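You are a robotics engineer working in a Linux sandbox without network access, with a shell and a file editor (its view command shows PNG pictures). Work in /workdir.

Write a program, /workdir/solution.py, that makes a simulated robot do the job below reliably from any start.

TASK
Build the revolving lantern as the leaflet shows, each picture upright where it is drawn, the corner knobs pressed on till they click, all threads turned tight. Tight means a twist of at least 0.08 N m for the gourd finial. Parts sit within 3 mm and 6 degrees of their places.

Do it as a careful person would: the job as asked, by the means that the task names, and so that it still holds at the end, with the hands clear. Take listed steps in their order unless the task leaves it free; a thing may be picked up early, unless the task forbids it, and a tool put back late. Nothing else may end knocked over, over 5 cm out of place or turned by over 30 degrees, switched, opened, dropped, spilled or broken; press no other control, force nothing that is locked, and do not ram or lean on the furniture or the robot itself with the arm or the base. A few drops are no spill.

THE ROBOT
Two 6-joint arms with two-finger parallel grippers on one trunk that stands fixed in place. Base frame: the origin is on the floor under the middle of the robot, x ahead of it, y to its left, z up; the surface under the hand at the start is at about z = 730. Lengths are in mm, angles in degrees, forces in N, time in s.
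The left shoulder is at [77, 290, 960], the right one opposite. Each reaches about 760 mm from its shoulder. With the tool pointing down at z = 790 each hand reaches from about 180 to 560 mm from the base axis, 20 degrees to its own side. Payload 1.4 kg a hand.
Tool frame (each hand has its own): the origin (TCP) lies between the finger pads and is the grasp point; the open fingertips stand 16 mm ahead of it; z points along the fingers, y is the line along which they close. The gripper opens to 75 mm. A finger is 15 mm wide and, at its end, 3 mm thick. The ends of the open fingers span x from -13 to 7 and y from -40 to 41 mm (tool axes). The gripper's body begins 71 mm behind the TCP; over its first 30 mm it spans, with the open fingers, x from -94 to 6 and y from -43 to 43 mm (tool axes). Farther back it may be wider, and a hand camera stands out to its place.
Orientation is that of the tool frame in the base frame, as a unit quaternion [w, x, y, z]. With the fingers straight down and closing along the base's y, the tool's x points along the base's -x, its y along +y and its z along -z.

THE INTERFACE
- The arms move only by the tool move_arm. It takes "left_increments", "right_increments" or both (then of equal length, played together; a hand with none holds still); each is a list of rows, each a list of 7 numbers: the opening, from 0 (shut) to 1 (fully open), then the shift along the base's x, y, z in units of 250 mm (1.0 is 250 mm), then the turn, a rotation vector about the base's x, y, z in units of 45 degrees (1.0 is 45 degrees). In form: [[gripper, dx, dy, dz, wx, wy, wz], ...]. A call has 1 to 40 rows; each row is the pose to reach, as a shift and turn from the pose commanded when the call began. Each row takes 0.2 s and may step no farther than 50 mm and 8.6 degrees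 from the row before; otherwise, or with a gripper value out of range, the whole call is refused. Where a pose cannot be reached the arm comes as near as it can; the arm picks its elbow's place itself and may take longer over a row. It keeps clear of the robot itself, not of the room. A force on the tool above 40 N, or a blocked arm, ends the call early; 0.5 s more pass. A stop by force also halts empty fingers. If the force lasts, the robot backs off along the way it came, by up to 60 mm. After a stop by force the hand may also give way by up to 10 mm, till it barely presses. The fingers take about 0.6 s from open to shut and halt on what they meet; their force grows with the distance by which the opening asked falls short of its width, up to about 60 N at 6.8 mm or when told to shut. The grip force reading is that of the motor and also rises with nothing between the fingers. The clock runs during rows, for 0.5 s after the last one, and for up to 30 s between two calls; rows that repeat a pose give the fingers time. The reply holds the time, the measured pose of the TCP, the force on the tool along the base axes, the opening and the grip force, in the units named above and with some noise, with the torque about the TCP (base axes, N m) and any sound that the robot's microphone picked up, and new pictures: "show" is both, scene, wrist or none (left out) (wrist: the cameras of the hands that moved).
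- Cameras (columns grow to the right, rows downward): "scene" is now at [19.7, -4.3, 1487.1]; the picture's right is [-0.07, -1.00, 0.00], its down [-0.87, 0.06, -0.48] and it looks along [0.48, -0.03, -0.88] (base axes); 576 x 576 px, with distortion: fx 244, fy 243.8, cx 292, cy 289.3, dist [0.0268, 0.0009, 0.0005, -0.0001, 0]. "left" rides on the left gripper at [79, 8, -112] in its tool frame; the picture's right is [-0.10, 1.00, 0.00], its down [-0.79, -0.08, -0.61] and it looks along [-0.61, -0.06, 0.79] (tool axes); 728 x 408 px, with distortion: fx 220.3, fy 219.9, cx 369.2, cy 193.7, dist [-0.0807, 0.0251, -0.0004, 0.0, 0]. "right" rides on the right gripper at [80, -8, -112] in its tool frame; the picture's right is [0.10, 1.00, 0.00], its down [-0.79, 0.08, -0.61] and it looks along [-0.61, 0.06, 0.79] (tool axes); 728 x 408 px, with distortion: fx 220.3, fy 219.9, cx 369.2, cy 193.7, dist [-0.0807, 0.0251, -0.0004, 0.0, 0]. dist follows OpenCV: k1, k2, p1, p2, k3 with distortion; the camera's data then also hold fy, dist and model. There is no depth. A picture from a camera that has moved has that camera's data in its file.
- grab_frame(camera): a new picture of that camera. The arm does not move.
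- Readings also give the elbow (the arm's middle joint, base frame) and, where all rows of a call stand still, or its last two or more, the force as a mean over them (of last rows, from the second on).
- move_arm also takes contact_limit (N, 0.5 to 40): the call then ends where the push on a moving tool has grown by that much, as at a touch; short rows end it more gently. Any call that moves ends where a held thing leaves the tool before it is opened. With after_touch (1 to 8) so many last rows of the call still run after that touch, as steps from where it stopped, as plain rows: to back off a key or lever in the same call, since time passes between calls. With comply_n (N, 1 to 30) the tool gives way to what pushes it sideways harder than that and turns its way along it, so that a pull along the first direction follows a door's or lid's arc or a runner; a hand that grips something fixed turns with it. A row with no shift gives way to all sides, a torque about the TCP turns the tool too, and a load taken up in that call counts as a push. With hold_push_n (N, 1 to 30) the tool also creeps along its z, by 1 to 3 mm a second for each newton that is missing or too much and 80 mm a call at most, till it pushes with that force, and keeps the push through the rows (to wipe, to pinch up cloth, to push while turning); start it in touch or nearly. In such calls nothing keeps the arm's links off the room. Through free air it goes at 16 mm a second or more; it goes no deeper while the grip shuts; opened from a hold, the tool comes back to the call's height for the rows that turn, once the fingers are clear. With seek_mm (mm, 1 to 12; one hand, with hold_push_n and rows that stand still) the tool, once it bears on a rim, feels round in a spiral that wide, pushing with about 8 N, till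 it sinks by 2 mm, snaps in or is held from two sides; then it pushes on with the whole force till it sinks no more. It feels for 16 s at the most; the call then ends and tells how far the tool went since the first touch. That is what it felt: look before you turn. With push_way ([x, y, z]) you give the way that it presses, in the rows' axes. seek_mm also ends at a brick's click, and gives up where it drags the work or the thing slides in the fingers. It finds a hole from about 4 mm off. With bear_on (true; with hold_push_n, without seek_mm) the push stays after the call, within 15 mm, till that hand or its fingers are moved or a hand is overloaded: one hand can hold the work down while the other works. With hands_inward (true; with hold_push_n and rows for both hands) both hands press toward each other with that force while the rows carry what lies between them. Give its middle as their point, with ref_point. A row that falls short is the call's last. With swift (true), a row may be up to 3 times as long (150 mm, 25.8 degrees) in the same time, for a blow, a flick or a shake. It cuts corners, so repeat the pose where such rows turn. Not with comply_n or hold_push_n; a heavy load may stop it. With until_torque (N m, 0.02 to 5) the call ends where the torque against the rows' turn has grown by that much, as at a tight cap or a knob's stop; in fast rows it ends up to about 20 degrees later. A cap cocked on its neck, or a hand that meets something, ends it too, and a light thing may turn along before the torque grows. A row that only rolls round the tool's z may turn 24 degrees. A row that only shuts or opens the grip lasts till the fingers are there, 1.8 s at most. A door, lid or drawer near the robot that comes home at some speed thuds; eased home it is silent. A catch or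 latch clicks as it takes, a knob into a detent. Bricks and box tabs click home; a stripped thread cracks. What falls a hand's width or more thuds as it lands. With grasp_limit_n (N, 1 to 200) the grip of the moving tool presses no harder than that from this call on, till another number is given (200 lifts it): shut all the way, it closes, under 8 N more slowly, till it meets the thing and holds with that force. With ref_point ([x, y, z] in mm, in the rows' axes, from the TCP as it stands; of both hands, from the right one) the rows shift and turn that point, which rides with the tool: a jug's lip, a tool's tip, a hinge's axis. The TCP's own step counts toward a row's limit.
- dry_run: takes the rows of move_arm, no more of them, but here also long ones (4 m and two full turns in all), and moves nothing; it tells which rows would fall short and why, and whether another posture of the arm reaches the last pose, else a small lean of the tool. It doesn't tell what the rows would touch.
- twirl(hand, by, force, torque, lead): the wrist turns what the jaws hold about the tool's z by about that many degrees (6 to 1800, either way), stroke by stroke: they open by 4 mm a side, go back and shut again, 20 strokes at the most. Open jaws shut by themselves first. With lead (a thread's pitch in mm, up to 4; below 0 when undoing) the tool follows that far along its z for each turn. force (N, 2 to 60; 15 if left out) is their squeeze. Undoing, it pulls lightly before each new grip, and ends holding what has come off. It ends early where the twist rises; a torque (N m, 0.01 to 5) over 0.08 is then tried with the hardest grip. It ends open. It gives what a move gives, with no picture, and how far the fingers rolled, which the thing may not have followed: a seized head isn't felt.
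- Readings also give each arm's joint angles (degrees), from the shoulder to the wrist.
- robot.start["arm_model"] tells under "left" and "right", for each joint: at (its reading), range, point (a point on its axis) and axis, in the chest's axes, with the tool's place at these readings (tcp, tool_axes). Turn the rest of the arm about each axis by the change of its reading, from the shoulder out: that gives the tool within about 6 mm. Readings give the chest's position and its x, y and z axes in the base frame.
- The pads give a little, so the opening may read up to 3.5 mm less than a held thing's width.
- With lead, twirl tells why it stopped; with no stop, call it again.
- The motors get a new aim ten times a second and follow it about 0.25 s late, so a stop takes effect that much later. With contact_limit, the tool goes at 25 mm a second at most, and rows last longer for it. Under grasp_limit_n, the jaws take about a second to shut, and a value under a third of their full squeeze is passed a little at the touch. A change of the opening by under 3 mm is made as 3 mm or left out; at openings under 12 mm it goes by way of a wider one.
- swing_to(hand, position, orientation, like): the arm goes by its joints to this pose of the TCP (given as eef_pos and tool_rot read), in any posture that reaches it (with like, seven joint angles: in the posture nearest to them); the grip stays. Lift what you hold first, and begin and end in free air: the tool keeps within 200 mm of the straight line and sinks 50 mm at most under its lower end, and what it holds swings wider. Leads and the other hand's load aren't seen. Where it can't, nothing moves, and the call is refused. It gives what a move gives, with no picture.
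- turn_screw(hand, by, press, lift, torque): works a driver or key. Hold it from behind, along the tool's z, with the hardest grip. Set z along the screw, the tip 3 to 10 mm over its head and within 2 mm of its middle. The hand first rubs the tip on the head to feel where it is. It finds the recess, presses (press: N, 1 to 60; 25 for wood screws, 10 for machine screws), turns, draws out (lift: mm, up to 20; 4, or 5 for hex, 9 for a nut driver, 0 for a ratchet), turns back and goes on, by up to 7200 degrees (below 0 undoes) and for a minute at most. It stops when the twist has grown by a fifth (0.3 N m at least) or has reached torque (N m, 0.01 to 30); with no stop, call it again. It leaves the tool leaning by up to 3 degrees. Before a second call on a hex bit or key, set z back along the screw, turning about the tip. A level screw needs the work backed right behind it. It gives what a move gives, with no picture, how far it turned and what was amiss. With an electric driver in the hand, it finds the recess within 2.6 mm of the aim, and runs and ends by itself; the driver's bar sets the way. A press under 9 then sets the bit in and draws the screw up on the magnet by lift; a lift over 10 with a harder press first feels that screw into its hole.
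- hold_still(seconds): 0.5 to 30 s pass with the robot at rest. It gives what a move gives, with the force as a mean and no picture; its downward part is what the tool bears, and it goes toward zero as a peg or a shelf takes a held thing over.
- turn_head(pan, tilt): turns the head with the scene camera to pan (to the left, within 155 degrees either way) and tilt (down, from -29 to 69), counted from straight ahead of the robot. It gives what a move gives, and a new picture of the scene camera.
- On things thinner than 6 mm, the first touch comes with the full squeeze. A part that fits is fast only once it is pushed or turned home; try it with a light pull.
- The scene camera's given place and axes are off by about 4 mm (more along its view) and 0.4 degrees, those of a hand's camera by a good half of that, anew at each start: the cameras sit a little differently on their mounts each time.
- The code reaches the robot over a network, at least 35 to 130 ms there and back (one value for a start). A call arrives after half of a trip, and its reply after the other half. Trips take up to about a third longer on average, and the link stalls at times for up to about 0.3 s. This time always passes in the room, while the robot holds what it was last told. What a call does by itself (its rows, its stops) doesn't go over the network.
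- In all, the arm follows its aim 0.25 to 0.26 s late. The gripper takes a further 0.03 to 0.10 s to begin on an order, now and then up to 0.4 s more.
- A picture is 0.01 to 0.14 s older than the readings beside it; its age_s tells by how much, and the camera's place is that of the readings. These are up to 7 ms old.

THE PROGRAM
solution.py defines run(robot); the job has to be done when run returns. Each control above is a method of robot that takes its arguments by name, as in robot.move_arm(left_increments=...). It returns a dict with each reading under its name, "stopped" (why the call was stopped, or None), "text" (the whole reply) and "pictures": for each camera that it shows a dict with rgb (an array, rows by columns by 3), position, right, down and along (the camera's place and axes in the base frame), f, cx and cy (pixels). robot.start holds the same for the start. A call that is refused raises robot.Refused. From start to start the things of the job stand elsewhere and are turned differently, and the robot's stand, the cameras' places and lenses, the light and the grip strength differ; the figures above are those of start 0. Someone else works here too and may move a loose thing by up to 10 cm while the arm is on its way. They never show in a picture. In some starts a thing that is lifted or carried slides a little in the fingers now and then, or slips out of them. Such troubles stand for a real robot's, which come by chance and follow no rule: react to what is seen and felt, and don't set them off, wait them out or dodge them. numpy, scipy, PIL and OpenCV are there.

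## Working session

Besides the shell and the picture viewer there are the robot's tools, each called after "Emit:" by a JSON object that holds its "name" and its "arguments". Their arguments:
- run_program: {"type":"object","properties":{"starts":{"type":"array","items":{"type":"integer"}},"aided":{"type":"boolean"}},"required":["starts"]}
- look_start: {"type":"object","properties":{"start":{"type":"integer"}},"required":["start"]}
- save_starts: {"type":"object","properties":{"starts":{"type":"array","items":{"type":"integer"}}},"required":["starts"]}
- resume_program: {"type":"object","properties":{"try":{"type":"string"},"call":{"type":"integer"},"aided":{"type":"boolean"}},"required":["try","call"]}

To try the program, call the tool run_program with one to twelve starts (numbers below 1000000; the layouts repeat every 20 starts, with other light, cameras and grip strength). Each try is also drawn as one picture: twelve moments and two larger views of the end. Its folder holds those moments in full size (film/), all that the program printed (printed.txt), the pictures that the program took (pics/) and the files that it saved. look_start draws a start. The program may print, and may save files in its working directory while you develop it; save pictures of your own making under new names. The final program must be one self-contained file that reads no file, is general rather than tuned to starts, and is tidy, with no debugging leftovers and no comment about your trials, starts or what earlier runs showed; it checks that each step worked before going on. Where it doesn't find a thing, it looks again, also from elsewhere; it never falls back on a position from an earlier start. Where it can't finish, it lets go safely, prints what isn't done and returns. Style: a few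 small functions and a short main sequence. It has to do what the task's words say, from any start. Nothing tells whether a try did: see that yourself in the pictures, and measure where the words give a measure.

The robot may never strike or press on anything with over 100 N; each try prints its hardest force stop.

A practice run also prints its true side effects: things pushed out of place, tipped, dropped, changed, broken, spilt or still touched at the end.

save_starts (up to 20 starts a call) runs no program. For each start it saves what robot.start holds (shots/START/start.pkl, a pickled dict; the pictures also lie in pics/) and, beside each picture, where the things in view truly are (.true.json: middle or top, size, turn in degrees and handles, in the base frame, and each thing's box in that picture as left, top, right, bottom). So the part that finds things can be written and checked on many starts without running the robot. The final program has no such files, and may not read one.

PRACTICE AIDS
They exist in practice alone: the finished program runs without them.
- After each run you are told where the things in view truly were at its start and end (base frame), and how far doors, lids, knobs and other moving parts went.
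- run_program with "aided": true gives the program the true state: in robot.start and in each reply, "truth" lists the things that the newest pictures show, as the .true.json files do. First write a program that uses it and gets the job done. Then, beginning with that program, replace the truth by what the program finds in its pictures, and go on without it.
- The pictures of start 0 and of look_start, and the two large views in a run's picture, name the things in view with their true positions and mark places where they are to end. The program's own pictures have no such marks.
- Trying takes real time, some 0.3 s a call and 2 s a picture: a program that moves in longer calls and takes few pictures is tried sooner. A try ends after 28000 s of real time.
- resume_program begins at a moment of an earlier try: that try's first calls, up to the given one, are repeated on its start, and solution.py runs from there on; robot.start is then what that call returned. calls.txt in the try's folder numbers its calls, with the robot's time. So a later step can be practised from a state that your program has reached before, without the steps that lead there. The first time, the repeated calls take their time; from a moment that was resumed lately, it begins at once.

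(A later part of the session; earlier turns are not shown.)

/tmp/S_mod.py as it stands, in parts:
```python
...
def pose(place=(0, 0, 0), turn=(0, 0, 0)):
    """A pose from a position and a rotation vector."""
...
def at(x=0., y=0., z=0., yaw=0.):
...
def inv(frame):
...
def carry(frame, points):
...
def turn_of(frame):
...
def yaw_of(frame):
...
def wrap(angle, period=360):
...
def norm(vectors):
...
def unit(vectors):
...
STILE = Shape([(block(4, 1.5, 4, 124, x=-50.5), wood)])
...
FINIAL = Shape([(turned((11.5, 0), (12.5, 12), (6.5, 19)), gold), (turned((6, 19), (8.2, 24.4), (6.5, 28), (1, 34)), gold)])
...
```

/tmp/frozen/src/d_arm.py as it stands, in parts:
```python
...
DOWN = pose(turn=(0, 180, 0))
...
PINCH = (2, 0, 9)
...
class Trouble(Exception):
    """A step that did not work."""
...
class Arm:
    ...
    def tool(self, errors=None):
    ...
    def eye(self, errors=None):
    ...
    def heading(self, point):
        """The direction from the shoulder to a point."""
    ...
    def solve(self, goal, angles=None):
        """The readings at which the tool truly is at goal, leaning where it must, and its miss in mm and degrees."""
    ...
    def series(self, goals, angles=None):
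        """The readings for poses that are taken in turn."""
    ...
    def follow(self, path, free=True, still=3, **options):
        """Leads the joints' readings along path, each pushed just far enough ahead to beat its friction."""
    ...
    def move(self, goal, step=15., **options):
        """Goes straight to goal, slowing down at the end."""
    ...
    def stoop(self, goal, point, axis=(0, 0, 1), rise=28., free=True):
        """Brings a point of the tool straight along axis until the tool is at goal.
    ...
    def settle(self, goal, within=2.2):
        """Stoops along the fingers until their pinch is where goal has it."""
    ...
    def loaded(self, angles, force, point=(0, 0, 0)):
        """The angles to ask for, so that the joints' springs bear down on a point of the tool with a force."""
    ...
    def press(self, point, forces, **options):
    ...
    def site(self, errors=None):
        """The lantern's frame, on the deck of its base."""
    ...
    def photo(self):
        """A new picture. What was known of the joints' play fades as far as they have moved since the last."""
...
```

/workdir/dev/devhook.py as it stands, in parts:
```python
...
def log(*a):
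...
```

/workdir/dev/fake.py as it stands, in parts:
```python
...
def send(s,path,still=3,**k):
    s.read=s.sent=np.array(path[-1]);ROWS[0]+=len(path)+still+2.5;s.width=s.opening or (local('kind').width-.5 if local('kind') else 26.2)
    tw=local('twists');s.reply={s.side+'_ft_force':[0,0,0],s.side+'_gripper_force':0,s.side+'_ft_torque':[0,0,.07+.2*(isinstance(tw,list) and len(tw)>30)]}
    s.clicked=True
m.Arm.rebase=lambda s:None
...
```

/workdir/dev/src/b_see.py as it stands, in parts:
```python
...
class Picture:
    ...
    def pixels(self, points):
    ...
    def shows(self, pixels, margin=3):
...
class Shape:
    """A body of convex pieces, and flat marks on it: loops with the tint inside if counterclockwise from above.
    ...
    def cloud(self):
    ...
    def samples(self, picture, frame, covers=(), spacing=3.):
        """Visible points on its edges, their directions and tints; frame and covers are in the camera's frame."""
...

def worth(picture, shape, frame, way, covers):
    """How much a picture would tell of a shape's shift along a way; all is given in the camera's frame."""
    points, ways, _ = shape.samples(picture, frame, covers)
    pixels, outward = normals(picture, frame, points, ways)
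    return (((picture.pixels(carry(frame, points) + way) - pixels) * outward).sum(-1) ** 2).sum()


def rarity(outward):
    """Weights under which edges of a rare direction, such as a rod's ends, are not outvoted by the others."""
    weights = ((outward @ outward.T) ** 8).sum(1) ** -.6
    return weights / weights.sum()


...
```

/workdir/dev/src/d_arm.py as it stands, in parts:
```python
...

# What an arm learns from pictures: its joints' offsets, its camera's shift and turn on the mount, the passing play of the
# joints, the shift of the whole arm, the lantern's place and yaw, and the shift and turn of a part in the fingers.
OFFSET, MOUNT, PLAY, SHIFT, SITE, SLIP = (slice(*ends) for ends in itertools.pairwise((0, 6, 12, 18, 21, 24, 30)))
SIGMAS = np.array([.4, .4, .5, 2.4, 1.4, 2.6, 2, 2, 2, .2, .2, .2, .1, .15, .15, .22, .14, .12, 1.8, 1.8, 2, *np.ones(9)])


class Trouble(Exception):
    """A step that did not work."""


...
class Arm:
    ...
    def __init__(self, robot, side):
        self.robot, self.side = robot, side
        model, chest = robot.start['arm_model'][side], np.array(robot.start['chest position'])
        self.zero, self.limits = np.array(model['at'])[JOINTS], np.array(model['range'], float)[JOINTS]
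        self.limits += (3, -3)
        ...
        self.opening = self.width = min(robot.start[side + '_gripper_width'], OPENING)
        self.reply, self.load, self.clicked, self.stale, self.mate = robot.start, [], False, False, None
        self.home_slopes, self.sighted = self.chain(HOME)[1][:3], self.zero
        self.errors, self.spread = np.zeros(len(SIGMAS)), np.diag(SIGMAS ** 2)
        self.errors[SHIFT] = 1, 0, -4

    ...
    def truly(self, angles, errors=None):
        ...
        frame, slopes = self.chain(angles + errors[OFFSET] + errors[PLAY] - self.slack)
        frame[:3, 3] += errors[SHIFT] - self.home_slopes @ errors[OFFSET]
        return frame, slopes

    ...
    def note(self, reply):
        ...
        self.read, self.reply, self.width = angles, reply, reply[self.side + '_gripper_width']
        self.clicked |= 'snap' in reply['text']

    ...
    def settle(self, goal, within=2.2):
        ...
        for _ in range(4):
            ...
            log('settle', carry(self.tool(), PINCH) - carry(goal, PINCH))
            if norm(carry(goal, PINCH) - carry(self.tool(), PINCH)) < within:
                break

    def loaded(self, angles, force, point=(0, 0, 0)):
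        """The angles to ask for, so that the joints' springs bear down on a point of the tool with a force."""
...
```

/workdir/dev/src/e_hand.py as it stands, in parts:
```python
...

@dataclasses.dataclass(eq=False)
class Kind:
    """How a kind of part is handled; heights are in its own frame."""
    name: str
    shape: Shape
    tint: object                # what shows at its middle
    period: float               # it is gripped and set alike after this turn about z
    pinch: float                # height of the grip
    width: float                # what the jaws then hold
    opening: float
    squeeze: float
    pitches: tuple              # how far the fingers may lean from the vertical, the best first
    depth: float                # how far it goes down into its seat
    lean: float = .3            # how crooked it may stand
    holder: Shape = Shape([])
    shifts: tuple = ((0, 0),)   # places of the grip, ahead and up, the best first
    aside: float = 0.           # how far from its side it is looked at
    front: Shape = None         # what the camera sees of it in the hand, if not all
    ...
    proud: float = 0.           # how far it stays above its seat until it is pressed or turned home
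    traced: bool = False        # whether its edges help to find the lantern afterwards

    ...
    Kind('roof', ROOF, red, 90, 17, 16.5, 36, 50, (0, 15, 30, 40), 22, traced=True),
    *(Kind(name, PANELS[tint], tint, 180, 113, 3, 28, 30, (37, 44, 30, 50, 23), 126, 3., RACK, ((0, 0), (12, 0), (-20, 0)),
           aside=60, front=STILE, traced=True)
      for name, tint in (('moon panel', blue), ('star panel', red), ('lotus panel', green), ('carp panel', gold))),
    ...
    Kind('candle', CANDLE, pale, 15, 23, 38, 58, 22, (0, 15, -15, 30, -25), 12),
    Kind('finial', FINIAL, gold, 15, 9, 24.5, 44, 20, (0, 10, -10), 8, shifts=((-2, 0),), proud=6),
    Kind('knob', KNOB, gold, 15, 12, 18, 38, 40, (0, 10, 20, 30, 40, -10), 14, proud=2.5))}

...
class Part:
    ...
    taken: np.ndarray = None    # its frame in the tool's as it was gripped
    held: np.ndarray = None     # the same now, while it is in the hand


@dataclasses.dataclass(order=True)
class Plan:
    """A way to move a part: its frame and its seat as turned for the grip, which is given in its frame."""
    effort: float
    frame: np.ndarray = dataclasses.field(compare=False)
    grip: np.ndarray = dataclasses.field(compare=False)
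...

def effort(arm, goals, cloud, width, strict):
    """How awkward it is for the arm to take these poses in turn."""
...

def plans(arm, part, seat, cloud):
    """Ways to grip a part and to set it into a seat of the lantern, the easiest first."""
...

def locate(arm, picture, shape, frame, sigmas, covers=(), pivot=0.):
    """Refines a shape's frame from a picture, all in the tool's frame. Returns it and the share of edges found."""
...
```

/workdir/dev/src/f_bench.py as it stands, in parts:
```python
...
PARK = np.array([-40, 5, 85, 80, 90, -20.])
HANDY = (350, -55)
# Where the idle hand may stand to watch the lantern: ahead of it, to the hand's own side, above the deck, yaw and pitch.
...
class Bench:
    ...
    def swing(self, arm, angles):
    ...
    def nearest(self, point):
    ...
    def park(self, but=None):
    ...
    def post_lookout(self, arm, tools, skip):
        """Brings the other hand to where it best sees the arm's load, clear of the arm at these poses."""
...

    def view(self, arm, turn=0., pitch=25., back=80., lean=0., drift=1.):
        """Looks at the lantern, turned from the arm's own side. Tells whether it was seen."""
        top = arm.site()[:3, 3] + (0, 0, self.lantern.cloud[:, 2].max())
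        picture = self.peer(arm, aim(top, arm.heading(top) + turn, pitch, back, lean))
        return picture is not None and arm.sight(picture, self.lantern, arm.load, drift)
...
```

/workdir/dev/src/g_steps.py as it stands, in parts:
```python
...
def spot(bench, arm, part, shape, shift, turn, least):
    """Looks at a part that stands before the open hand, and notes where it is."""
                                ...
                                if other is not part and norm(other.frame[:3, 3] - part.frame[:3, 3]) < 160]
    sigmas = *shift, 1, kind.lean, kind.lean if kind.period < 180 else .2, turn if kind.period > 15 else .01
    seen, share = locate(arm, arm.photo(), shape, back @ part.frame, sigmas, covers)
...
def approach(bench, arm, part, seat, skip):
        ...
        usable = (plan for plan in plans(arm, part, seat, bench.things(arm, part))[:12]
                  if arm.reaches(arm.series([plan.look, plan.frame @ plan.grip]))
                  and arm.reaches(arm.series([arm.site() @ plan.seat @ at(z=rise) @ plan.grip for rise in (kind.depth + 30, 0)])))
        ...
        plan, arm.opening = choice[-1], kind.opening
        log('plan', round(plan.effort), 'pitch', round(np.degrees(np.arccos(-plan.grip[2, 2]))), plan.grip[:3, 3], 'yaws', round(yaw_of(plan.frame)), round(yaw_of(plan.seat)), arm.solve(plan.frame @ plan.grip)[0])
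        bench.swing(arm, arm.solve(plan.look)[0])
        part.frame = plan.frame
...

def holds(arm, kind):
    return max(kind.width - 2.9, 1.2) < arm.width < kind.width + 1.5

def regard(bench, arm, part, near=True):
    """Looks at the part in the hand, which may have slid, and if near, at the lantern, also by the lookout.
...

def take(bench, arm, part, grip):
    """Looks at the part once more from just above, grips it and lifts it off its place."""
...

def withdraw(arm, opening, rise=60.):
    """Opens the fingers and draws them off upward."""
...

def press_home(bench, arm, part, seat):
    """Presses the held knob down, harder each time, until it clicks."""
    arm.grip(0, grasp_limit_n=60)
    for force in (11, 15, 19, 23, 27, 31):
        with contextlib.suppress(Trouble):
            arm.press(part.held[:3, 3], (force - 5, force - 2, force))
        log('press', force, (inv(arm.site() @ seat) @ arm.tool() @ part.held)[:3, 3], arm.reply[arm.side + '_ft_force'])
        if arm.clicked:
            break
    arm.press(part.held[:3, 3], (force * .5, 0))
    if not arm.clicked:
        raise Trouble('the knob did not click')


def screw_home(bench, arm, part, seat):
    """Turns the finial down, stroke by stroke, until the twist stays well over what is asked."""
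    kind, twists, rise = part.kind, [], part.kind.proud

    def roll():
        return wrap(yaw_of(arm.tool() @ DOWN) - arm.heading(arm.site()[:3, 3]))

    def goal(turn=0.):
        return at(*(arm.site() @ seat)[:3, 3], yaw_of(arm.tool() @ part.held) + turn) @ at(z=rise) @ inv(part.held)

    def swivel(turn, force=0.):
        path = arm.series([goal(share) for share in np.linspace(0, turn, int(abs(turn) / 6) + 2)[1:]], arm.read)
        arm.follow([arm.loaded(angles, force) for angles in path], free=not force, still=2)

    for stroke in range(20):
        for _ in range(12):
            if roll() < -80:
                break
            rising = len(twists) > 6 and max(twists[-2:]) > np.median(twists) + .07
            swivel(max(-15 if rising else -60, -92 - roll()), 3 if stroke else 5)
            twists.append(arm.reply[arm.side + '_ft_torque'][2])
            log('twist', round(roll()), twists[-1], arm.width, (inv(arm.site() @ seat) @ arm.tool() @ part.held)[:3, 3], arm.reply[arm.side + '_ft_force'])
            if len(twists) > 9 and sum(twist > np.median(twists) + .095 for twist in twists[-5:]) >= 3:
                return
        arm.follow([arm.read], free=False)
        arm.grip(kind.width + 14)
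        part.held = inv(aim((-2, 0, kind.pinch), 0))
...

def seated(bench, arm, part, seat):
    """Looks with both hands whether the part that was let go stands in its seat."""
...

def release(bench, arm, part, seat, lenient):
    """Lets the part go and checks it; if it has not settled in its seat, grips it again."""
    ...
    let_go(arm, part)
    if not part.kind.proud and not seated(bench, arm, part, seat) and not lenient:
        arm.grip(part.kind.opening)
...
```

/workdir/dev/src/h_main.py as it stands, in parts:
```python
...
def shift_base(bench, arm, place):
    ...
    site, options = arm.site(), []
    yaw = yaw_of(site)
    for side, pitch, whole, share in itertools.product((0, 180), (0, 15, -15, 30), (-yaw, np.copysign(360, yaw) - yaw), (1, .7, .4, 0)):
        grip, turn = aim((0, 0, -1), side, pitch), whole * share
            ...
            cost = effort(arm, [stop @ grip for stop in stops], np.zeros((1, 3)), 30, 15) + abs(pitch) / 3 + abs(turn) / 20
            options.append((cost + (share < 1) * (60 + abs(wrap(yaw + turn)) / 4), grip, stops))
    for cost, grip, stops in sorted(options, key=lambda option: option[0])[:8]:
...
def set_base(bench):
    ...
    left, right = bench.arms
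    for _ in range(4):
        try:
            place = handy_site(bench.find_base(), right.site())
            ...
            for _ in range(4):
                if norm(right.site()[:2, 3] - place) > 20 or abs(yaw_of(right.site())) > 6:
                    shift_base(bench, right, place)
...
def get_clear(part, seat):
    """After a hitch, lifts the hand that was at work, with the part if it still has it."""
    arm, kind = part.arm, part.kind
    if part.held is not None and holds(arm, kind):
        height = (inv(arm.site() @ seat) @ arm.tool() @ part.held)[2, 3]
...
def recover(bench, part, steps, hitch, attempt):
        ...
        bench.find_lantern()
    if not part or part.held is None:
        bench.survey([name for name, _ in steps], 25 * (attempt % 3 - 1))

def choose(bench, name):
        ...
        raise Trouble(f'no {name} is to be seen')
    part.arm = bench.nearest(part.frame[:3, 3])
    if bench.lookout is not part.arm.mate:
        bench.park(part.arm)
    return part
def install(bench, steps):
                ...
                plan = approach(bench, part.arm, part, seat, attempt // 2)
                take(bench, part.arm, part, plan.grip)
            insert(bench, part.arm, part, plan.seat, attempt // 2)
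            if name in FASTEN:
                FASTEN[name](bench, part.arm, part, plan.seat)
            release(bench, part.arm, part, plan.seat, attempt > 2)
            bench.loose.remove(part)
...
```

```bash
cd /workdir/dev; cat t58.py; cat t47.py; echo ------; cat t49.py; ls -la ../runs/038_start*/view*.pkl | awk '{print $5,$9}' | head -40
```

```text
import viz,pickle,numpy as np,sys
from scipy.optimize import least_squares
S=viz.module('abcdefgh');np.set_printoptions(precision=1,suppress=True,linewidth=220)
D=pickle.load(open('/tmp/poses.pkl','rb'))
def eye(a,ang,e,extra,mode):
    ang=ang.copy();pre=np.eye(4);b=S.at(*a.pivots[0])
    if mode=='tilt': pre=b@S.pose(turn=(*extra[:2],0))@S.inv(b)
    if mode=='scale': ang=ang+(ang-S.HOME)*extra[:6]/100
    fr,pv,ax=a.links(ang+e[:6])
    if mode=='roll':
        b=S.at(*pv[1]);pre=b@S.pose(turn=S.unit(pv[2]-pv[1])*extra[0])@S.inv(b)
    if mode=='plane':
        b=S.at(*pv[1]);pre=b@S.pose(turn=np.cross(ax[0],ax[1])*extra[0])@S.inv(b)
    if mode=='wrist':
        b=S.at(*pv[4]);pre=b@S.pose(turn=np.cross(ax[3],ax[4])*extra[0])@S.inv(b);fr=fr@S.pose(turn=(*extra[1:3],0))
    fr=pre@fr;fr[:3,3]+=e[12:15]-a.home_slopes@e[:6]
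    return fr@S.pose(e[6:9])@a.mount@S.pose(turn=e[9:12])
SG=np.r_[S.SIGMAS[:12],3,3,3]
for s,d in D.items():
  for side in sys.argv[1].split(','):
    a=object.__new__(S.Arm);vars(a).update(d['arms'][side]);rows=[r for r in d['rows'] if r['side']==side];keys=list(dict.fromkeys(r['truth'] for r in rows));o=[]
    for mode,n in (('none',0),('tilt',2),('scale',6),('roll',1),('plane',1),('wrist',3)):
        def res(x):
            e,extra,pl=x[:15],x[15:15+n],x[15+n:].reshape(-1,3);out=[(e-np.r_[np.zeros(12),1,0,-4])/SG,extra/1.,(pl/(.35,.35,.35)).ravel()]
            for r in rows:
                X,Y,Z,yaw=r['truth'];p=pl[keys.index(r['truth'])]
                fr=S.at(X+p[0],Y+p[1],754 if r['name']=='base' else 736,yaw+p[2]-(90 if r['name']=='base' else 0))
                df=S.inv(r['seen'])@S.inv(eye(a,r['angles'],e,extra,mode))@fr
                if r['name']!='base': df=df@S.at(yaw=-90*round(S.yaw_of(df)/90))
                C=r['cov']+np.diag([.9,.9,.9,.25,.25,.25])**2
                out.append(np.linalg.solve(np.linalg.cholesky(C),np.r_[df[:3,3],S.turn_of(df)]))
            return np.hstack(out)
        r=least_squares(res,np.zeros(15+n+3*len(keys)));o.append(f'{mode} {2*r.cost:.0f} {r.x[15:15+n].round(2).tolist() if 0<n<4 else ""}')
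    print(s,side,len(rows)*6,' | '.join(o),flush=True)
"""identify test: t47.py files..."""
import pickle,sys,cv2,numpy as np,glob,viz,time,types
S=viz.module('abcdefgh');np.set_printoptions(precision=2,suppress=True,linewidth=200)
N={'tin candle': 'candle', 'lantern spindle': 'spindle', 'paper shadow drum': 'drum', 'foil vane wheel': 'wheel', 'bamboo post': 'post','lantern roof': 'roof', 'red star panel': 'star panel', 'yellow carp panel': 'carp panel','blue moon panel': 'moon panel', 'green lotus panel': 'lotus panel'}
def load(f):
    raw=pickle.load(open(f,'rb'));TR,names,site=pickle.load(open(f.replace('.pkl','.true.pkl'),'rb'));pics=[]
    for rgb,focal,middle,dist,eye in raw:
        pics.append(S.Picture(dict(rgb=rgb,f=focal[0],fy=focal[1],cx=middle[0],cy=middle[1],dist=dist,position=eye[:3,3],right=eye[:3,0],down=eye[:3,1],along=eye[:3,2])))
    true=[]
    for _,_,tr in TR:
        for t in tr:
            if t['name'] in N and np.linalg.norm(t['centre'][:2]-site[:2,3])>100 and not any(n==N[t['name']] and np.linalg.norm(fr[:2,3]-t['centre'][:2])<15 for n,fr in true): true.append((N[t['name']],S.at(*t['centre'][:2],736,t['yaw'])))
    s0=int(f.split('start')[1].split('/')[0])
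    first={}
    for g in glob.glob(f'/workdir/shots/{s0}/pics/*.true.json')+sorted(glob.glob(f'/workdir/runs/036_start{s0}/survey*.true.pkl'),key=lambda g:len(g))[:1]:
        import json
        if g.endswith('json'): d=json.load(open(g));d=d if isinstance(d,list) else d.get('things') or d.get('truth')
        else: d=[t for _,_,tr in pickle.load(open(g,'rb'))[0] for t in tr]
        for t in d:
            if t['name'] in('bamboo post','lantern spindle') and abs(t['foot_top_z'][0]-736)<3: first[t['name'],round(t['centre'][0]/30)]=S.at(*t['centre'][:2],736,t['yaw'])
    for (n,_),fr in first.items():
        e=('knob',S.at(0,-58)@fr) if n=='bamboo post' else ('finial',S.at(0,-63)@fr)
        if not any(m==e[0] and np.linalg.norm(g[:2,3]-e[1][:2,3])<15 for m,g in true): true.append(e)
    lantern=S.BASE
    done=S.STEPS[:len(S.STEPS)-len(names)]
    for n,seat in done: lantern=lantern+S.KINDS[n].shape.moved(seat,S.KINDS[n].traced)
    return pics,names,site,true,lantern,s0
if __name__=='__main__':
  for f in sys.argv[1:]:
    pics,names,site,true,lantern,s0=load(f);st=pickle.load(open(f'/workdir/shots/{s0}/start.pkl','rb'))
    mount=S.Arm(types.SimpleNamespace(start=st),'left').mount,S.Arm(types.SimpleNamespace(start=st),'right').mount
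    for p in pics:
        p.claim(lantern,site);p.claim(S.STAND,np.eye(4))
        if p is not pics[0]:
            for sh,fr in S.hand(75): p.claim(sh,p.eye@S.inv(mount[int(p.eye[1,3]<0)])@fr)
    L=[];S.log=lambda *a:L.append(a)
    t=time.time();parts=S.identify(pics,names);out=[]
    for _,name,merits in L:
        n=names.count(name);errs=[]
        for p in parts:
            if p.kind.name==name:
                c=[(np.linalg.norm(fr[:2,3]-p.frame[:2,3]),S.wrap(S.yaw_of(S.inv(fr)@p.frame),p.kind.period)) for m,fr in true if m==name]
                errs.append(min(c) if c else (-1,0))
        e=max(errs) if errs else (999,0);y=max(abs(y) for _,y in errs) if errs and S.KINDS[name].period>15 else 0
        out.append(f"{name[:4]} {merits[n-1] if len(merits)>=n else -1:.2f}/{merits[n] if len(merits)>n else -1:.2f} {e[0]:.0f}"+(f",{y:.0f}" if y else '')+('!!!' if e[0]>14 or len(errs)<n else ''))
    print(f[8:-4],len(pics),f'{time.time()-t:.0f}s',' | '.join(out),flush=True)
------
"""per-kind scores by view: t49.py file kinds"""
from t47 import *
f=sys.argv[1];pics,names,site,true,lantern,s0=load(f);st=pickle.load(open(f'/workdir/shots/{s0}/start.pkl','rb'))
mount=S.Arm(types.SimpleNamespace(start=st),'left').mount,S.Arm(types.SimpleNamespace(start=st),'right').mount
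for p in pics:
    p.claim(lantern,site);p.claim(S.STAND,np.eye(4))
    if p is not pics[0]:
        for sh,fr in S.hand(75): p.claim(sh,p.eye@S.inv(mount[int(p.eye[1,3]<0)])@fr)
_c=S.confirm;R=[]
def confirm(pictures,shape,frame):
    out=_c(pictures,shape,frame);R.append((out[0],out[1][:2,3],S.yaw_of(out[1]),np.array([_c([p],shape,frame)[0] for p in pictures])));return out
def log(_,name,m):
    if name[:4] in sys.argv[2]:
        print(name,[fr[:2,3] for n,fr in true if n==name]);seen=[]
        for r in sorted(R,key=lambda r:-r[0]):
            if all(np.linalg.norm(r[1]-q)>25 for q in seen) and len(seen)<names.count(name)+3: seen.append(r[1]);print(f'   {r[0]:.2f}',r[1].round(),round(r[2]),r[3])
    R.clear()
S.confirm=confirm;S.log=log;S.identify(pics,names)
ims=[(p.rgb*(.5+.5*p.free[...,None])).clip(0,255).astype('u1')[...,::-1] for p in pics];ims[0]=cv2.resize(ims[0][200:404,110:474],None,fx=2,fy=2);viz.sheet(ims,2)
11126040 ../runs/038_start0/view79.pkl
11164808 ../runs/038_start13/view1020.pkl
11112504 ../runs/038_start13/view91.pkl
11164852 ../runs/038_start13/view914.pkl
9974081 ../runs/038_start13/view946.pkl
11164759 ../runs/038_start13/view983.pkl
11125944 ../runs/038_start17/view115.pkl
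11132136 ../runs/038_start17/view80.pkl
11135179 ../runs/038_start2/view169.pkl
11169942 ../runs/038_start2/view770.pkl
11169763 ../runs/038_start2/view803.pkl
11169951 ../runs/038_start2/view838.pkl
11169778 ../runs/038_start2/view873.pkl
11169931 ../runs/038_start2/view910.pkl
11135640 ../runs/038_start2/view92.pkl
11169615 ../runs/038_start2/view947.pkl
11131056 ../runs/038_start4/view79.pkl
11168762 ../runs/038_start5/view1010.pkl
11168639 ../runs/038_start5/view1047.pkl
11122603 ../runs/038_start5/view145.pkl
9941030 ../runs/038_start5/view454.pkl
11131227 ../runs/038_start5/view498.pkl
11122872 ../runs/038_start5/view80.pkl
11168689 ../runs/038_start5/view870.pkl
11168882 ../runs/038_start5/view903.pkl
11168927 ../runs/038_start5/view938.pkl
11168684 ../runs/038_start5/view973.pkl
11137372 ../runs/038_start6/view669.pkl
11137492 ../runs/038_start6/view703.pkl
11119320 ../runs/038_start6/view79.pkl
11118720 ../runs/038_start9/view91.pkl
```

```bash
cd /workdir/dev; cat t52.py; python3 t52.py 038 0,2,5,6,9,13,17 2>&1 | sed 's/^\([0-9]*\) .*| \(lotu[^|]*|[^|]*roof\)/\1 \2/' | cut -c1-260
```

```text
"""z error at picks: refit spot fits with free z"""
import sys,re,numpy as np,viz,fits
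S=viz.module('abcdefgh');run=sys.argv[1]
for s in sys.argv[2].split(','):
    F=fits.load(S,f'{run}_start{s}');log=open(f'/workdir/runs/{run}_start{s}/log.txt').read().split('\n');out=[];name=None;calls=[]
    for l in log:
        m=re.match(r'\[(\d+)\|\d+\] (\S+) ?(\S*)',l)
        if not m: continue
        if m[2]=='=====': name=m[3]
        if m[2]=='plan': calls=[]
        if m[2]=='locate': calls.append(int(m[1]))
        if m[2]=='gripped':
            r=[]
            for c in calls[-2:]:
                f=[f for f in F if f['call']==c][0];P=fits.pic(S,f);sh=fits.shape_of(S,f)
                x,cov,share=S.find(P,sh,lambda x:f['post']@S.pose(x[:3],x[3:]),np.diag(np.square([5,5,5,.3,.3,.3])),fits.covers(S,f))
                z0=(S.inv(f['prior'])@f['post'])[2,3]
                r.append(f'{x[2]:+.1f}' if cov[2,2]<9 else '?')
            out.append(f"{name[:4]} {','.join(r)}")
    print(s,' | '.join(out),flush=True)
0 lotu -0.2,-1.9 | roof -0.0,+0.0 | knob ?,+0.7 | knob +1.5,+0.9 | knob +0.7,+0.6 | knob +0.3,+0.1 | fini -2.4,-1.7
2 lotu -0.3,+3.3 | roof -0.0,+0.0 | knob ?,+0.7 | knob -0.3,-0.1 | knob -0.2,+0.9 | knob -0.2,-0.3 | fini ?,-1.1
5 lotu -0.0,-0.1 | roof +0.1,+0.0 | knob ?,-0.5 | knob -0.8,+0.9 | knob -0.7,+0.6 | knob -0.8,-1.5 | fini +1.2,+3.9
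6 lotu -1.8,+2.0 | roof +0.1,+0.0 | knob ?,-0.6 | knob -1.3,-1.0 | knob -1.8,-2.3
9 lotu -0.0,-1.5 | roof +0.0,+0.0 | knob -0.3,+1.2 | knob +0.1,-0.0 | knob +0.6,-0.3 | knob -0.6,-0.9 | fini +0.7,+1.8
13 lotu +0.2,-0.2 | roof -0.1,+0.0 | knob ?,-0.2 | knob +0.4,-0.1 | knob -0.9,+0.6 | knob -1.2,-0.9 | fini -0.5,-2.3
17 lotu +0.5,-2.7 | roof +0.0,+0.0 | knob ?,-0.2 | knob ?,-0.4 | knob ?,-0.6 | knob -0.9,-1.0 | fini +0.1,-0.2
```

```bash
cd /workdir/dev; cat > ed.py <<'E'
def rep(f, a, b, n=1):
    s = open('/workdir/dev/src/' + f).read()
    assert s.count(a) >= 1 and (n == 0 or s.count(a) == n), (f, s.count(a), a)
    open('/workdir/dev/src/' + f, 'w').write(s.replace(a, b))
def swap(f, start, end, new):
    s = open('/workdir/dev/src/' + f).read()
    assert s.count(start) == 1, (f, start, s.count(start))
    i = s.index(start); j = s.index(end, i + 1) if end else len(s)
    open('/workdir/dev/src/' + f, 'w').write(s[:i] + new + s[j:])
E
python3 - <<'E'
from ed import *
swap('b_see.py','def worth(','def rarity','''def worth(picture, shape, frame, way, covers):
    """How much a picture would tell of a shape's shift along a way; all is given in the camera's frame."""
    points, ways, _ = shape.samples(picture, frame, covers)
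    points, ways = carry(frame, points), ways @ frame[:3, :3].T
    distance = norm(points) / 170
    weights = np.minimum(distance ** 2, 1 / distance) * picture.shows(picture.pixels(points), 30)
    return (unit(np.cross(points, ways)) @ way) ** 2 @ weights


''')
swap('d_arm.py','# What an arm learns','class Trouble','''# What an arm learns from pictures: its joints' offsets, its camera's shift and turn on the mount, the passing play of the
# joints, the shift of the whole arm, the lantern's place and yaw, the shift and turn of a part in the fingers, and its tilt.
OFFSET, MOUNT, PLAY, SHIFT, SITE, SLIP, TILT = (slice(*ends) for ends in itertools.pairwise((0, 6, 12, 18, 21, 24, 30, 32)))
SIGMAS = np.array([.4, .4, .5, 2.4, 1.4, 2.6, 2, 2, 2, .2, .2, .2, .1, .15, .15, .22, .14, .12, 1.8, 1.8, 2.2, *np.ones(9), .3, .35])


''')
rep('d_arm.py',"self.errors[SHIFT] = 1, 0, -4","self.errors[SHIFT], self.errors[TILT] = (1, 0, -6), (.2 * np.sign(self.pivots[0, 1]), -.7)")
rep('d_arm.py',"""        frame[:3, 3] += errors[SHIFT] - self.home_slopes @ errors[OFFSET]
""","""        frame = pose(self.pivots[0], (*errors[TILT], 0)) @ pose(-self.pivots[0]) @ frame
        frame[:3, 3] += errors[SHIFT] - self.home_slopes @ errors[OFFSET]
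""")
rep('d_arm.py',"self.reply, self.load, self.clicked, self.stale","self.reply, self.load, self.caught, self.stale")
rep('d_arm.py',"self.clicked |= ","self.caught |= ")
rep('d_arm.py','''        for _ in range(4):
            self.stoop(goal, PINCH, -goal[:3, 2])''','''        lead = self.lead.copy()
        for _ in range(4):
            self.stoop(goal, PINCH, -goal[:3, 2])''')
rep('d_arm.py','''< within:
                break
''','''< within:
                return
        self.lead = lead
''')
# kinds
rep('e_hand.py',"""    holder: Shape = Shape([])
""","""    holder: Shape = Shape([])
""")
rep('e_hand.py',"""    traced: bool = False """,'''    threaded: bool = False      # whether it catches at the first touch of its seat
    cants: tuple = (0,)         # how far the fingers may lean sideways to reach it
    relief: float = 1.          # how far a picture may correct its height
    traced: bool = False ''')
rep('e_hand.py',"(37, 44, 30, 50, 23)","(37, 44, 30, 50, 57, 23)")
rep('e_hand.py',"aside=60, front=STILE, traced=True","aside=60, front=STILE, cants=(0, 7, -7, 14, -14), traced=True")
rep('e_hand.py',"Kind('finial', FINIAL, gold, 15, 9, 24.5, 44, 20, (0, 10, -10), 8, shifts=((-2, 0),), proud=6)","Kind('finial', FINIAL, gold, 15, 13, 24.5, 44, 20, (0, 10, -10), 8, shifts=((-2, 0),), proud=6, threaded=True, relief=2.5)")
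rep('e_hand.py',"14, proud=2.5))}","14, proud=2.5, relief=1.6))}")
rep('e_hand.py',"""    held: np.ndarray = None     # the same now, while it is in the hand
""","""    held: np.ndarray = None     # the same now, while it is in the hand
    twists: tuple = ()          # the torques with which it was turned so far

    @property
    def free(self):
        \"\"\"Whether it is neither in the hand nor caught on the lantern.\"\"\"
        return self.held is None and not self.arm.caught
""")
swap('e_hand.py','@dataclasses.dataclass(order=True)','def effort','''@dataclasses.dataclass
class Plan:
    """A way to move a part: its frame and its seat as turned for the grip, and the tool's poses in the part's frame."""
    effort: float
    frame: np.ndarray
    seat: np.ndarray
    look: np.ndarray
    pick: np.ndarray
    grip: np.ndarray


def aim(point, yaw, pitch=0., back=0., cant=0.):
    """The tool's pose with the fingertips' pinch on a point or back from it, pitched towards yaw and canted sideways."""
    return at(*point, yaw) @ pose(turn=(cant, 0, 0)) @ pose(turn=(0, -pitch, 0)) @ DOWN @ at(z=-back) @ at(*-np.array(PINCH))


''')
swap('e_hand.py','def plans(','def locate','''def picks(arm, kind, frame, point, pitch, cloud):
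    """The effort, the pose to look from and the pose to grip in, for more and more canted grips until one is easy."""
    for cant in kind.cants:
        pick = aim(point, 0, pitch, cant=cant)
        take = effort(arm, [frame @ pick, at(z=25) @ frame @ pick], cloud, kind.opening, 15)
        for side in {kind.aside, -kind.aside} if take < 1000 else ():
            look = pick @ at(0, side, -70)
            yield take + 3 * abs(cant) + effort(arm, [frame @ look], cloud, kind.opening, 3) / 2, look, pick
        if take < 30:
            return


def plans(arm, part, seat, cloud):
    """Ways to grip a part and to set it into a seat of the lantern, the easiest first."""
    kind, found, yaws = part.kind, [], np.arange(0, 360, max(part.kind.period, 30))
    rises = kind.depth + kind.skirt + 30, max(20 - kind.pinch, 0)
    for (rank, pitch), (place, (along, up)) in itertools.product(enumerate(kind.pitches), enumerate(kind.shifts)):
        if len(found) > 8 and min(plan.effort for plan in found) < 3 * (rank + place):
            continue
        point = along, 0, kind.pinch + up
        grip = aim(point, 0, pitch)
        sets = [effort(arm, [arm.site() @ seat @ at(z=rise, yaw=yaw) @ grip for rise in rises], cloud, kind.width + 12, 80)
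                for yaw in yaws]
        for frame in (part.frame @ at(yaw=yaw) for yaw in yaws if min(sets) < 1000):
            for cost, look, pick in sorted(picks(arm, kind, frame, point, pitch, cloud), key=lambda entry: entry[0])[:1]:
                found.append(Plan(cost + min(sets) + 3 * (rank + place), frame, seat @ at(yaw=yaws[np.argmin(sets)]), look, pick, grip))
    return sorted(found, key=lambda plan: plan.effort)


''')
rep('f_bench.py',"HANDY = (350, -55)","HANDY, FACING = (350, -55), -7")
rep('f_bench.py',"back=80., lean=0., drift=1.","back=80., cant=0., drift=1.")
rep('f_bench.py',"pitch, back, lean))","pitch, back, cant))")
# steps
rep('g_steps.py',"sigmas = *shift, 1, kind.lean","sigmas = *shift, kind.relief, kind.lean")
rep('g_steps.py',"arm.series([plan.look, plan.frame @ plan.grip])","arm.series([plan.frame @ plan.look, plan.frame @ plan.pick])")
rep('g_steps.py',"arm.solve(plan.look)[0]","arm.solve(plan.frame @ plan.look)[0]")
rep('g_steps.py',"arm.solve(plan.frame @ plan.grip)[0])","arm.solve(plan.frame @ plan.pick)[0], 'cant', round(norm(turn_of(inv(plan.grip) @ plan.pick))))")
swap('g_steps.py','def take(','def withdraw','''def take(bench, arm, part, plan):
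    """Looks at the part once more from just above, grips it and lifts it off its place."""
    kind, grip = part.kind, plan.grip
    arm.settle(part.frame @ plan.pick @ at(z=-np.clip(kind.shape.cloud[:, 2].max() - kind.pinch + 10, 14, 36)), 5)
    spot(bench, arm, part, kind.front or kind.shape + kind.holder, (.5, 2) if kind.front else (3.5, 3.5), 1, .2 if kind.front else .35)
    goal = part.frame @ plan.pick
    arm.settle(goal)
    width = arm.grip(0, grasp_limit_n=kind.squeeze)
    log('gripped', kind.name, width, arm.reply[arm.side + '_gripper_force'], (inv(goal) @ arm.tool())[:3, 3])
    if not holds(arm, kind, norm(turn_of(inv(grip) @ plan.pick)) / 2):
        raise Trouble(f'the fingers missed the {kind.name}')
    held = inv(arm.tool()) @ part.frame
    if kind.period > 15:
        held = at(*PINCH) @ pose(turn=turn_of(inv(held @ grip)) * (1, 0, 1)) @ at(*-np.array(PINCH)) @ held
    part.held = part.taken = at(y=-carry(held, carry(grip, PINCH))[1]) @ held
    arm.move(at(z=25) @ goal, 6)
    regard(bench, arm, part, near=False)


def insert(bench, arm, part, seat, skip):
    """Sets the held part into its seat, as far as it goes without force.

    It is lowered only a little past the rim at first. If it rests there, it is looked at, lifted and aimed afresh.
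    """
    kind, bias, rests = part.kind, np.zeros(3), 0
    tip, top = (0, 0, kind.skirt), kind.depth

    def goal(height, aside=(0, 0)):
        return at(*np.r_[aside, height] - bias) @ arm.site() @ seat @ inv(part.held)

    def place():
        return carry(arm.tool() @ part.held, tip) + bias - carry(arm.site() @ seat, tip)

    def lower(height, aside, afresh, free=False):
        if afresh:
            arm.stoop(goal(height, aside), carry(part.held, tip), free=free)
        else:
            arm.move(goal(height, aside), 6, free=False)
        log('lower', np.r_[aside, height], 'lag', place() - (*aside, height), turn_of(arm.tool() @ part.held @ inv(arm.site() @ seat)), arm.reply[arm.side + '_ft_force'])
        return place() - (*aside, height)

    over, hover = kind.depth + kind.skirt + 30, kind.depth + 7
    bench.post_lookout(arm, [goal(over), goal(hover), goal(0)], skip)
    bench.swing(arm, arm.solve(goal(over))[0])
    regard(bench, arm, part)
    log('over', place())
    if kind.skirt:
        arm.move(goal(kind.depth + 30), 8)
    for _ in range(3):
        lag = lower(hover, (0, 0), True, True)
        regard(bench, arm, part)
        log('hover', place())
        if norm(lag) < 3 and norm(place()[:2]) < 4:
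            break
    for turn in range(14):
        aside = carry(at(yaw=137.5 * turn), (.8 * np.sqrt(max(turn - 1, 0)), 0, 0))[:2] * (top == kind.depth and not arm.caught)
        for stage, height in enumerate(np.unique(np.maximum(top - np.array([6, 13, 999]), kind.proud - 3))[::-1]):
            afresh, arm.caught = not (stage or arm.caught), arm.caught or kind.threaded
            if lower(height, aside, afresh)[2] > 3.2:
                break
            if stage and height > 50:
                regard(bench, arm, part)
                log('entered', place())
                if norm(place()[:2]) > 3.5:
                    break
        twice = regard(bench, arm, part)
        log('END', twice, place(), turn_of(arm.tool() @ part.held @ inv(arm.site() @ seat)))
        off, height = norm(place()[:2]), place()[2]
        if height < kind.proud + 5 and off < (2.5 if kind.threaded else 5):
            return
        log('STUCK')
        top = height - 5 if height < kind.depth - 25 and off < 4 and turn % 3 < 2 else kind.depth
        if arm.caught or top < kind.depth:
            continue
        if height < kind.depth - 5:
            arm.move(goal(hover), 6)
        else:
            sight = carry(arm.tool() @ part.held, tip) - arm.eye()[:3, 3]
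            rests += 1
            bias = (bias + sight / sight[2] * np.clip(kind.depth - height, -3, 3) / min(rests, 2)) * (not twice)
    raise Trouble(f'the {kind.name} does not go into its seat')


''')
rep('g_steps.py','''def holds(arm, kind):
    return max(kind.width - 2.9, 1.2) < arm.width < kind.width + 1.5''','''def holds(arm, kind, slack=0.):
    return max(kind.width - 2.9, 1.2) < arm.width < kind.width + 1.5 + slack''')
swap('g_steps.py','def press_home','def seated','''def press_home(bench, arm, part, seat):
    """Presses the held knob down, harder each time, until it clicks."""
    if arm.caught:
        return
    arm.grip(0, grasp_limit_n=60)
    for force in (11, 15, 19, 23, 27, 31):
        with contextlib.suppress(Trouble):
            arm.press(part.held[:3, 3], (force - 5, force - 2, force))
        log('press', force, (inv(arm.site() @ seat) @ arm.tool() @ part.held)[:3, 3], arm.reply[arm.side + '_ft_force'])
        if arm.caught:
            break
    arm.press(part.held[:3, 3], (force * .5, 0))
    if not arm.caught:
        raise Trouble('the knob did not click')


def screw_home(bench, arm, part, seat):
    """Turns the finial down, stroke by stroke, until the twist stays well over what is asked."""
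    kind, rise, square = part.kind, part.kind.proud, inv(aim((-2, 0, part.kind.pinch), 0))

    def roll():
        return wrap(yaw_of(arm.tool() @ DOWN) - arm.heading(arm.site()[:3, 3]))

    def goal(turn=0.):
        return at(*(arm.site() @ seat)[:3, 3], yaw_of(arm.tool() @ part.held) + turn) @ at(z=rise) @ inv(part.held)

    def swivel(turn, force=0.):
        path = arm.series([goal(share) for share in np.linspace(0, turn, int(abs(turn) / 6) + 2)[1:]], arm.read)
        arm.follow([arm.loaded(angles, force) for angles in path], free=not force, still=2)

    def stiff(twists, margin):
        return sum(twist > np.median(part.twists) + margin for twist in twists) if len(part.twists) > 9 else 0

    def stroke():
        for _ in range(12):
            if roll() < -80:
                break
            swivel(max(-15 if stiff(part.twists[-2:], .07) else -60, -92 - roll()), 3 if len(part.twists) > 2 else 5)
            part.twists += (arm.reply[arm.side + '_ft_torque'][2],)
            log('twist', round(roll()), part.twists[-1], arm.width, (inv(arm.site() @ seat) @ arm.tool() @ part.held)[:3, 3], arm.reply[arm.side + '_ft_force'])
            if stiff(part.twists[-5:], .095) >= 3 and (rise < 3 or len(part.twists) > 40):
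                return True

    def look(shift):
        picture = arm.photo()
        expected = inv(arm.tool()) @ goal() @ part.held
        arm.sight(picture, bench.lantern, [(kind.shape, expected)], drift=shift)
        seen, share = locate(arm, picture, kind.shape, inv(arm.tool()) @ goal() @ part.held, (.4, .4, 1.5, .1, .1, .01))
        log('finial', (inv(arm.site() @ seat) @ arm.tool() @ seen)[2, 3].round(1), seen[:3, 3] - part.held[:3, 3])
        return np.clip((inv(arm.site() @ seat) @ arm.tool() @ seen)[2, 3], 0, kind.proud), seen

    bench.park(arm)
    gripped = part.held is not None
    for _ in range(20):
        if gripped and stroke():
            return
        part.held = square
        if gripped:
            arm.follow([arm.read], free=False)
            arm.grip(kind.width + 14)
            swivel(90 - roll())
        else:
            bench.swing(arm, arm.solve(at(z=45) @ goal(90 - roll()))[0])
            rise, seen = look(4)
            arm.settle(goal())
        rise, seen = look(2)
        if norm((seen - square)[:2, 3]) > 1.5 or abs((seen - square)[2, 3]) > 3:
            arm.stoop(goal(), PINCH, rise=16)
        gripped = abs(arm.grip(0, grasp_limit_n=22) - kind.width) < 3
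        if not gripped:
            arm.caught = arm.width > 9
            raise Trouble('the fingers missed the finial on its stud')
    raise Trouble('the finial does not get tight')


''')
rep('g_steps.py',"def release(bench, arm, part, seat, lenient):","def release(bench, arm, part, seat):")
rep('g_steps.py'," and not lenient:",":")
rep('h_main.py','''    yaw = yaw_of(site)
''','''    yaw, off = yaw_of(site), wrap(yaw_of(site) - FACING)
''')
rep('h_main.py',"(-yaw, np.copysign(360, yaw) - yaw)","(-off, np.copysign(360, off) - off)")
rep('h_main.py',"abs(wrap(yaw + turn)) / 4","abs(wrap(off + turn)) / 4")
rep('h_main.py',"abs(yaw_of(right.site())) > 6","abs(yaw_of(right.site()) - FACING) > 6")
rep('h_main.py','''lifts the hand that was at work, with the part if it still has it."""''','''lifts the hand that was at work, with the part if it still has it and that is not caught."""''')
rep('h_main.py',"if part.held is not None and holds(arm, kind):","if part.held is not None and holds(arm, kind) and not arm.caught:")
rep('h_main.py',"    if not part or part.held is None:\n        bench.survey","    if not part or part.free:\n        bench.survey")
rep('h_main.py',"    part.arm = bench.nearest(part.frame[:3, 3])\n","    part.arm = bench.nearest(part.frame[:3, 3])\n    part.arm.caught = False\n")
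rep('h_main.py','''            if not part or part.held is None:
                part = choose''','''            if not part or part.free:
                part = choose''')
rep('h_main.py',"take(bench, part.arm, part, plan.grip)\n            insert(","take(bench, part.arm, part, plan)\n            if not part.arm.caught:\n                insert(")
rep('h_main.py',"plan.seat, attempt > 2)","plan.seat)")
E
sed -i 's/s.clicked=True/s.caught|=local("force") is not None and local("kind") is None/; s/tw=local(.twists.);/tw=list(local("part").twists) if local("part") else [];/' fake.py; grep -n "caught\|tw=" fake.py; time python3 fake.py 5 | cut -c1-170
```

```text
16:    tw=list(local("part").twists) if local("part") else [];s.reply={s.side+'_ft_force':[0,0,0],s.side+'_gripper_force':0,s.side+'_ft_torque':[0,0,.07+.2*(isinstance(tw,list) and len(tw)>30)]}
17:    s.caught|=local("force") is not None and local("kind") is None
===== candle
plan 65 pitch 0 [ 2.  0. 32.] yaws 0 60 [-1.6 41.1 99.1 40.5 89.8 -1.6] cant 0
lookout 0.9 6 False [ 87.5 242.5 223.5]
===== candle
plan 66 pitch 0 [ 2.  0. 32.] yaws 30 30 [ -9.2  40.9  99.5  40.3  89.9 -39.2] cant 0
lookout 0.54 29 False [-43.5 145.3 128.5]
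===== spindle
plan 1 pitch 20 [-1.2  0.  87.1] yaws -30 30 [-23.1  24.1 112.1  24.6  92.4   6.5] cant 0
lookout 0.28 27 False [-43.5 190.3 128.5]
===== drum
plan 26 pitch 30 [-4.3  0.  69.8] yaws 0 0 [-2.4 54.4 67.2 29.  88.6 -2. ] cant 0
lookout 0.19 22 False [ 89.7 145.3 129.2]
===== wheel
plan 4 pitch 0 [ 1.  0. 25.] yaws 0 0 [-2.5 62.4 60.2 58.1 89.8 -2.5] cant 0
lookout 0.18 20 False [-43.5 190.3 128.5]
===== post
plan 23 pitch 40 [ -4.3   0.  131.2] yaws -91 0 [  1.6  20.3 109.   50.9  49.8 -89.2] cant 0
lookout 0.16 16 False [  87.5 -242.5  128.5]
===== post
plan 2 pitch 20 [ -1.2   0.  117.1] yaws -1 -90 [12.6 27.9 98.6 34.6 93.6 11.1] cant 0
lookout 0.26 24 True [  87.5 -242.5  128.5]
===== post
plan 2 pitch 20 [ -1.2   0.  117.1] yaws -1 0 [10.7 42.8 74.4 43.7 93.   9.3] cant 0
lookout 0.32 52 False [  87.5 -147.5  128.5]
===== post
plan 5 pitch 30 [ -2.8   0.  116.8] yaws -1 0 [10.  50.3 63.8 36.9 94.2  8. ] cant 0
lookout 0.14 54 False [ -43.5 -145.3  128.5]
===== moon panel
plan 19 pitch 30 [-22.8   0.  121.8] yaws 89 -90 [  7.6  21.1 107.6  55.7 119.5  97.6] cant 0
lookout 0.12 54 True [ -43.5 -145.3  128.5]
===== carp panel
plan 63 pitch 30 [-22.8   0.  121.8] yaws 89 0 [  5.2  56.1  51.3  61.7 120.7  94.8] cant 14
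lookout 0.07 54 True [ -43.5 -145.3  128.5]
===== star panel
plan 108 pitch 57 [  5.5   0.  119.6] yaws 89 -90 [ 12.1  43.5  82.7  70.8 145.  109.7] cant 0
lookout 0.11 47 True [ -43.5 -145.3  128.5]
===== lotus panel
plan 51 pitch 50 [  6.4   0.  120.3] yaws 89 0 [  8.5  57.1  54.2  78.1 139.1 101.4] cant 0
lookout 0.09 21 False [ -43.5 -240.3  173.5]
===== roof
plan 8 pitch 30 [-2.8  0.  25.8] yaws 0 0 [-19.3  57.1  72.8  22.3  80.5 -16.9] cant 0
lookout 0.05 34 False [ 89.7 145.3 174.2]
===== knob
plan 6 pitch 10 [ 0.4  0.  21.2] yaws -31 -30 [ 23.6  37.2 107.9  25.6  88.3  -7.2] cant 0
lookout 0.47 53 False [ -43.5 -145.3  128.5]
===== knob
plan 19 pitch 30 [-2.8  0.  20.8] yaws -31 0 [ 18.4  36.2 114.2   0.8  83.4 -10.8] cant 0
lookout 0.42 53 False [  29.6 -145.   129.2]
===== knob
plan 15 pitch 20 [-1.2  0.  21.1] yaws -31 -60 [ 16.6  54.1  76.9  30.2  84.7 -13.5] cant 0
lookout 0.48 21 False [  87.5 -192.5  223.5]
===== knob
plan 24 pitch 40 [-4.3  0.  20.2] yaws -1 -30 [ 17.3  54.9  82.9   4.  100.1  12.9] cant 0
lookout 0.32 25 True [  87.5 -192.5  223.5]
===== finial
plan 4 pitch 10 [-1.6  0.  22.2] yaws -30 30 [-31.5  44.4  94.6  31.7  89.9  -1.5] cant 0
lookout 0.24 31 False [ 26.5 190.3 173.5]
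cpu 63.77165865898132 sim 1233.7
real	1m4.188s
user	1m13.173s
sys	0m0.132s
```

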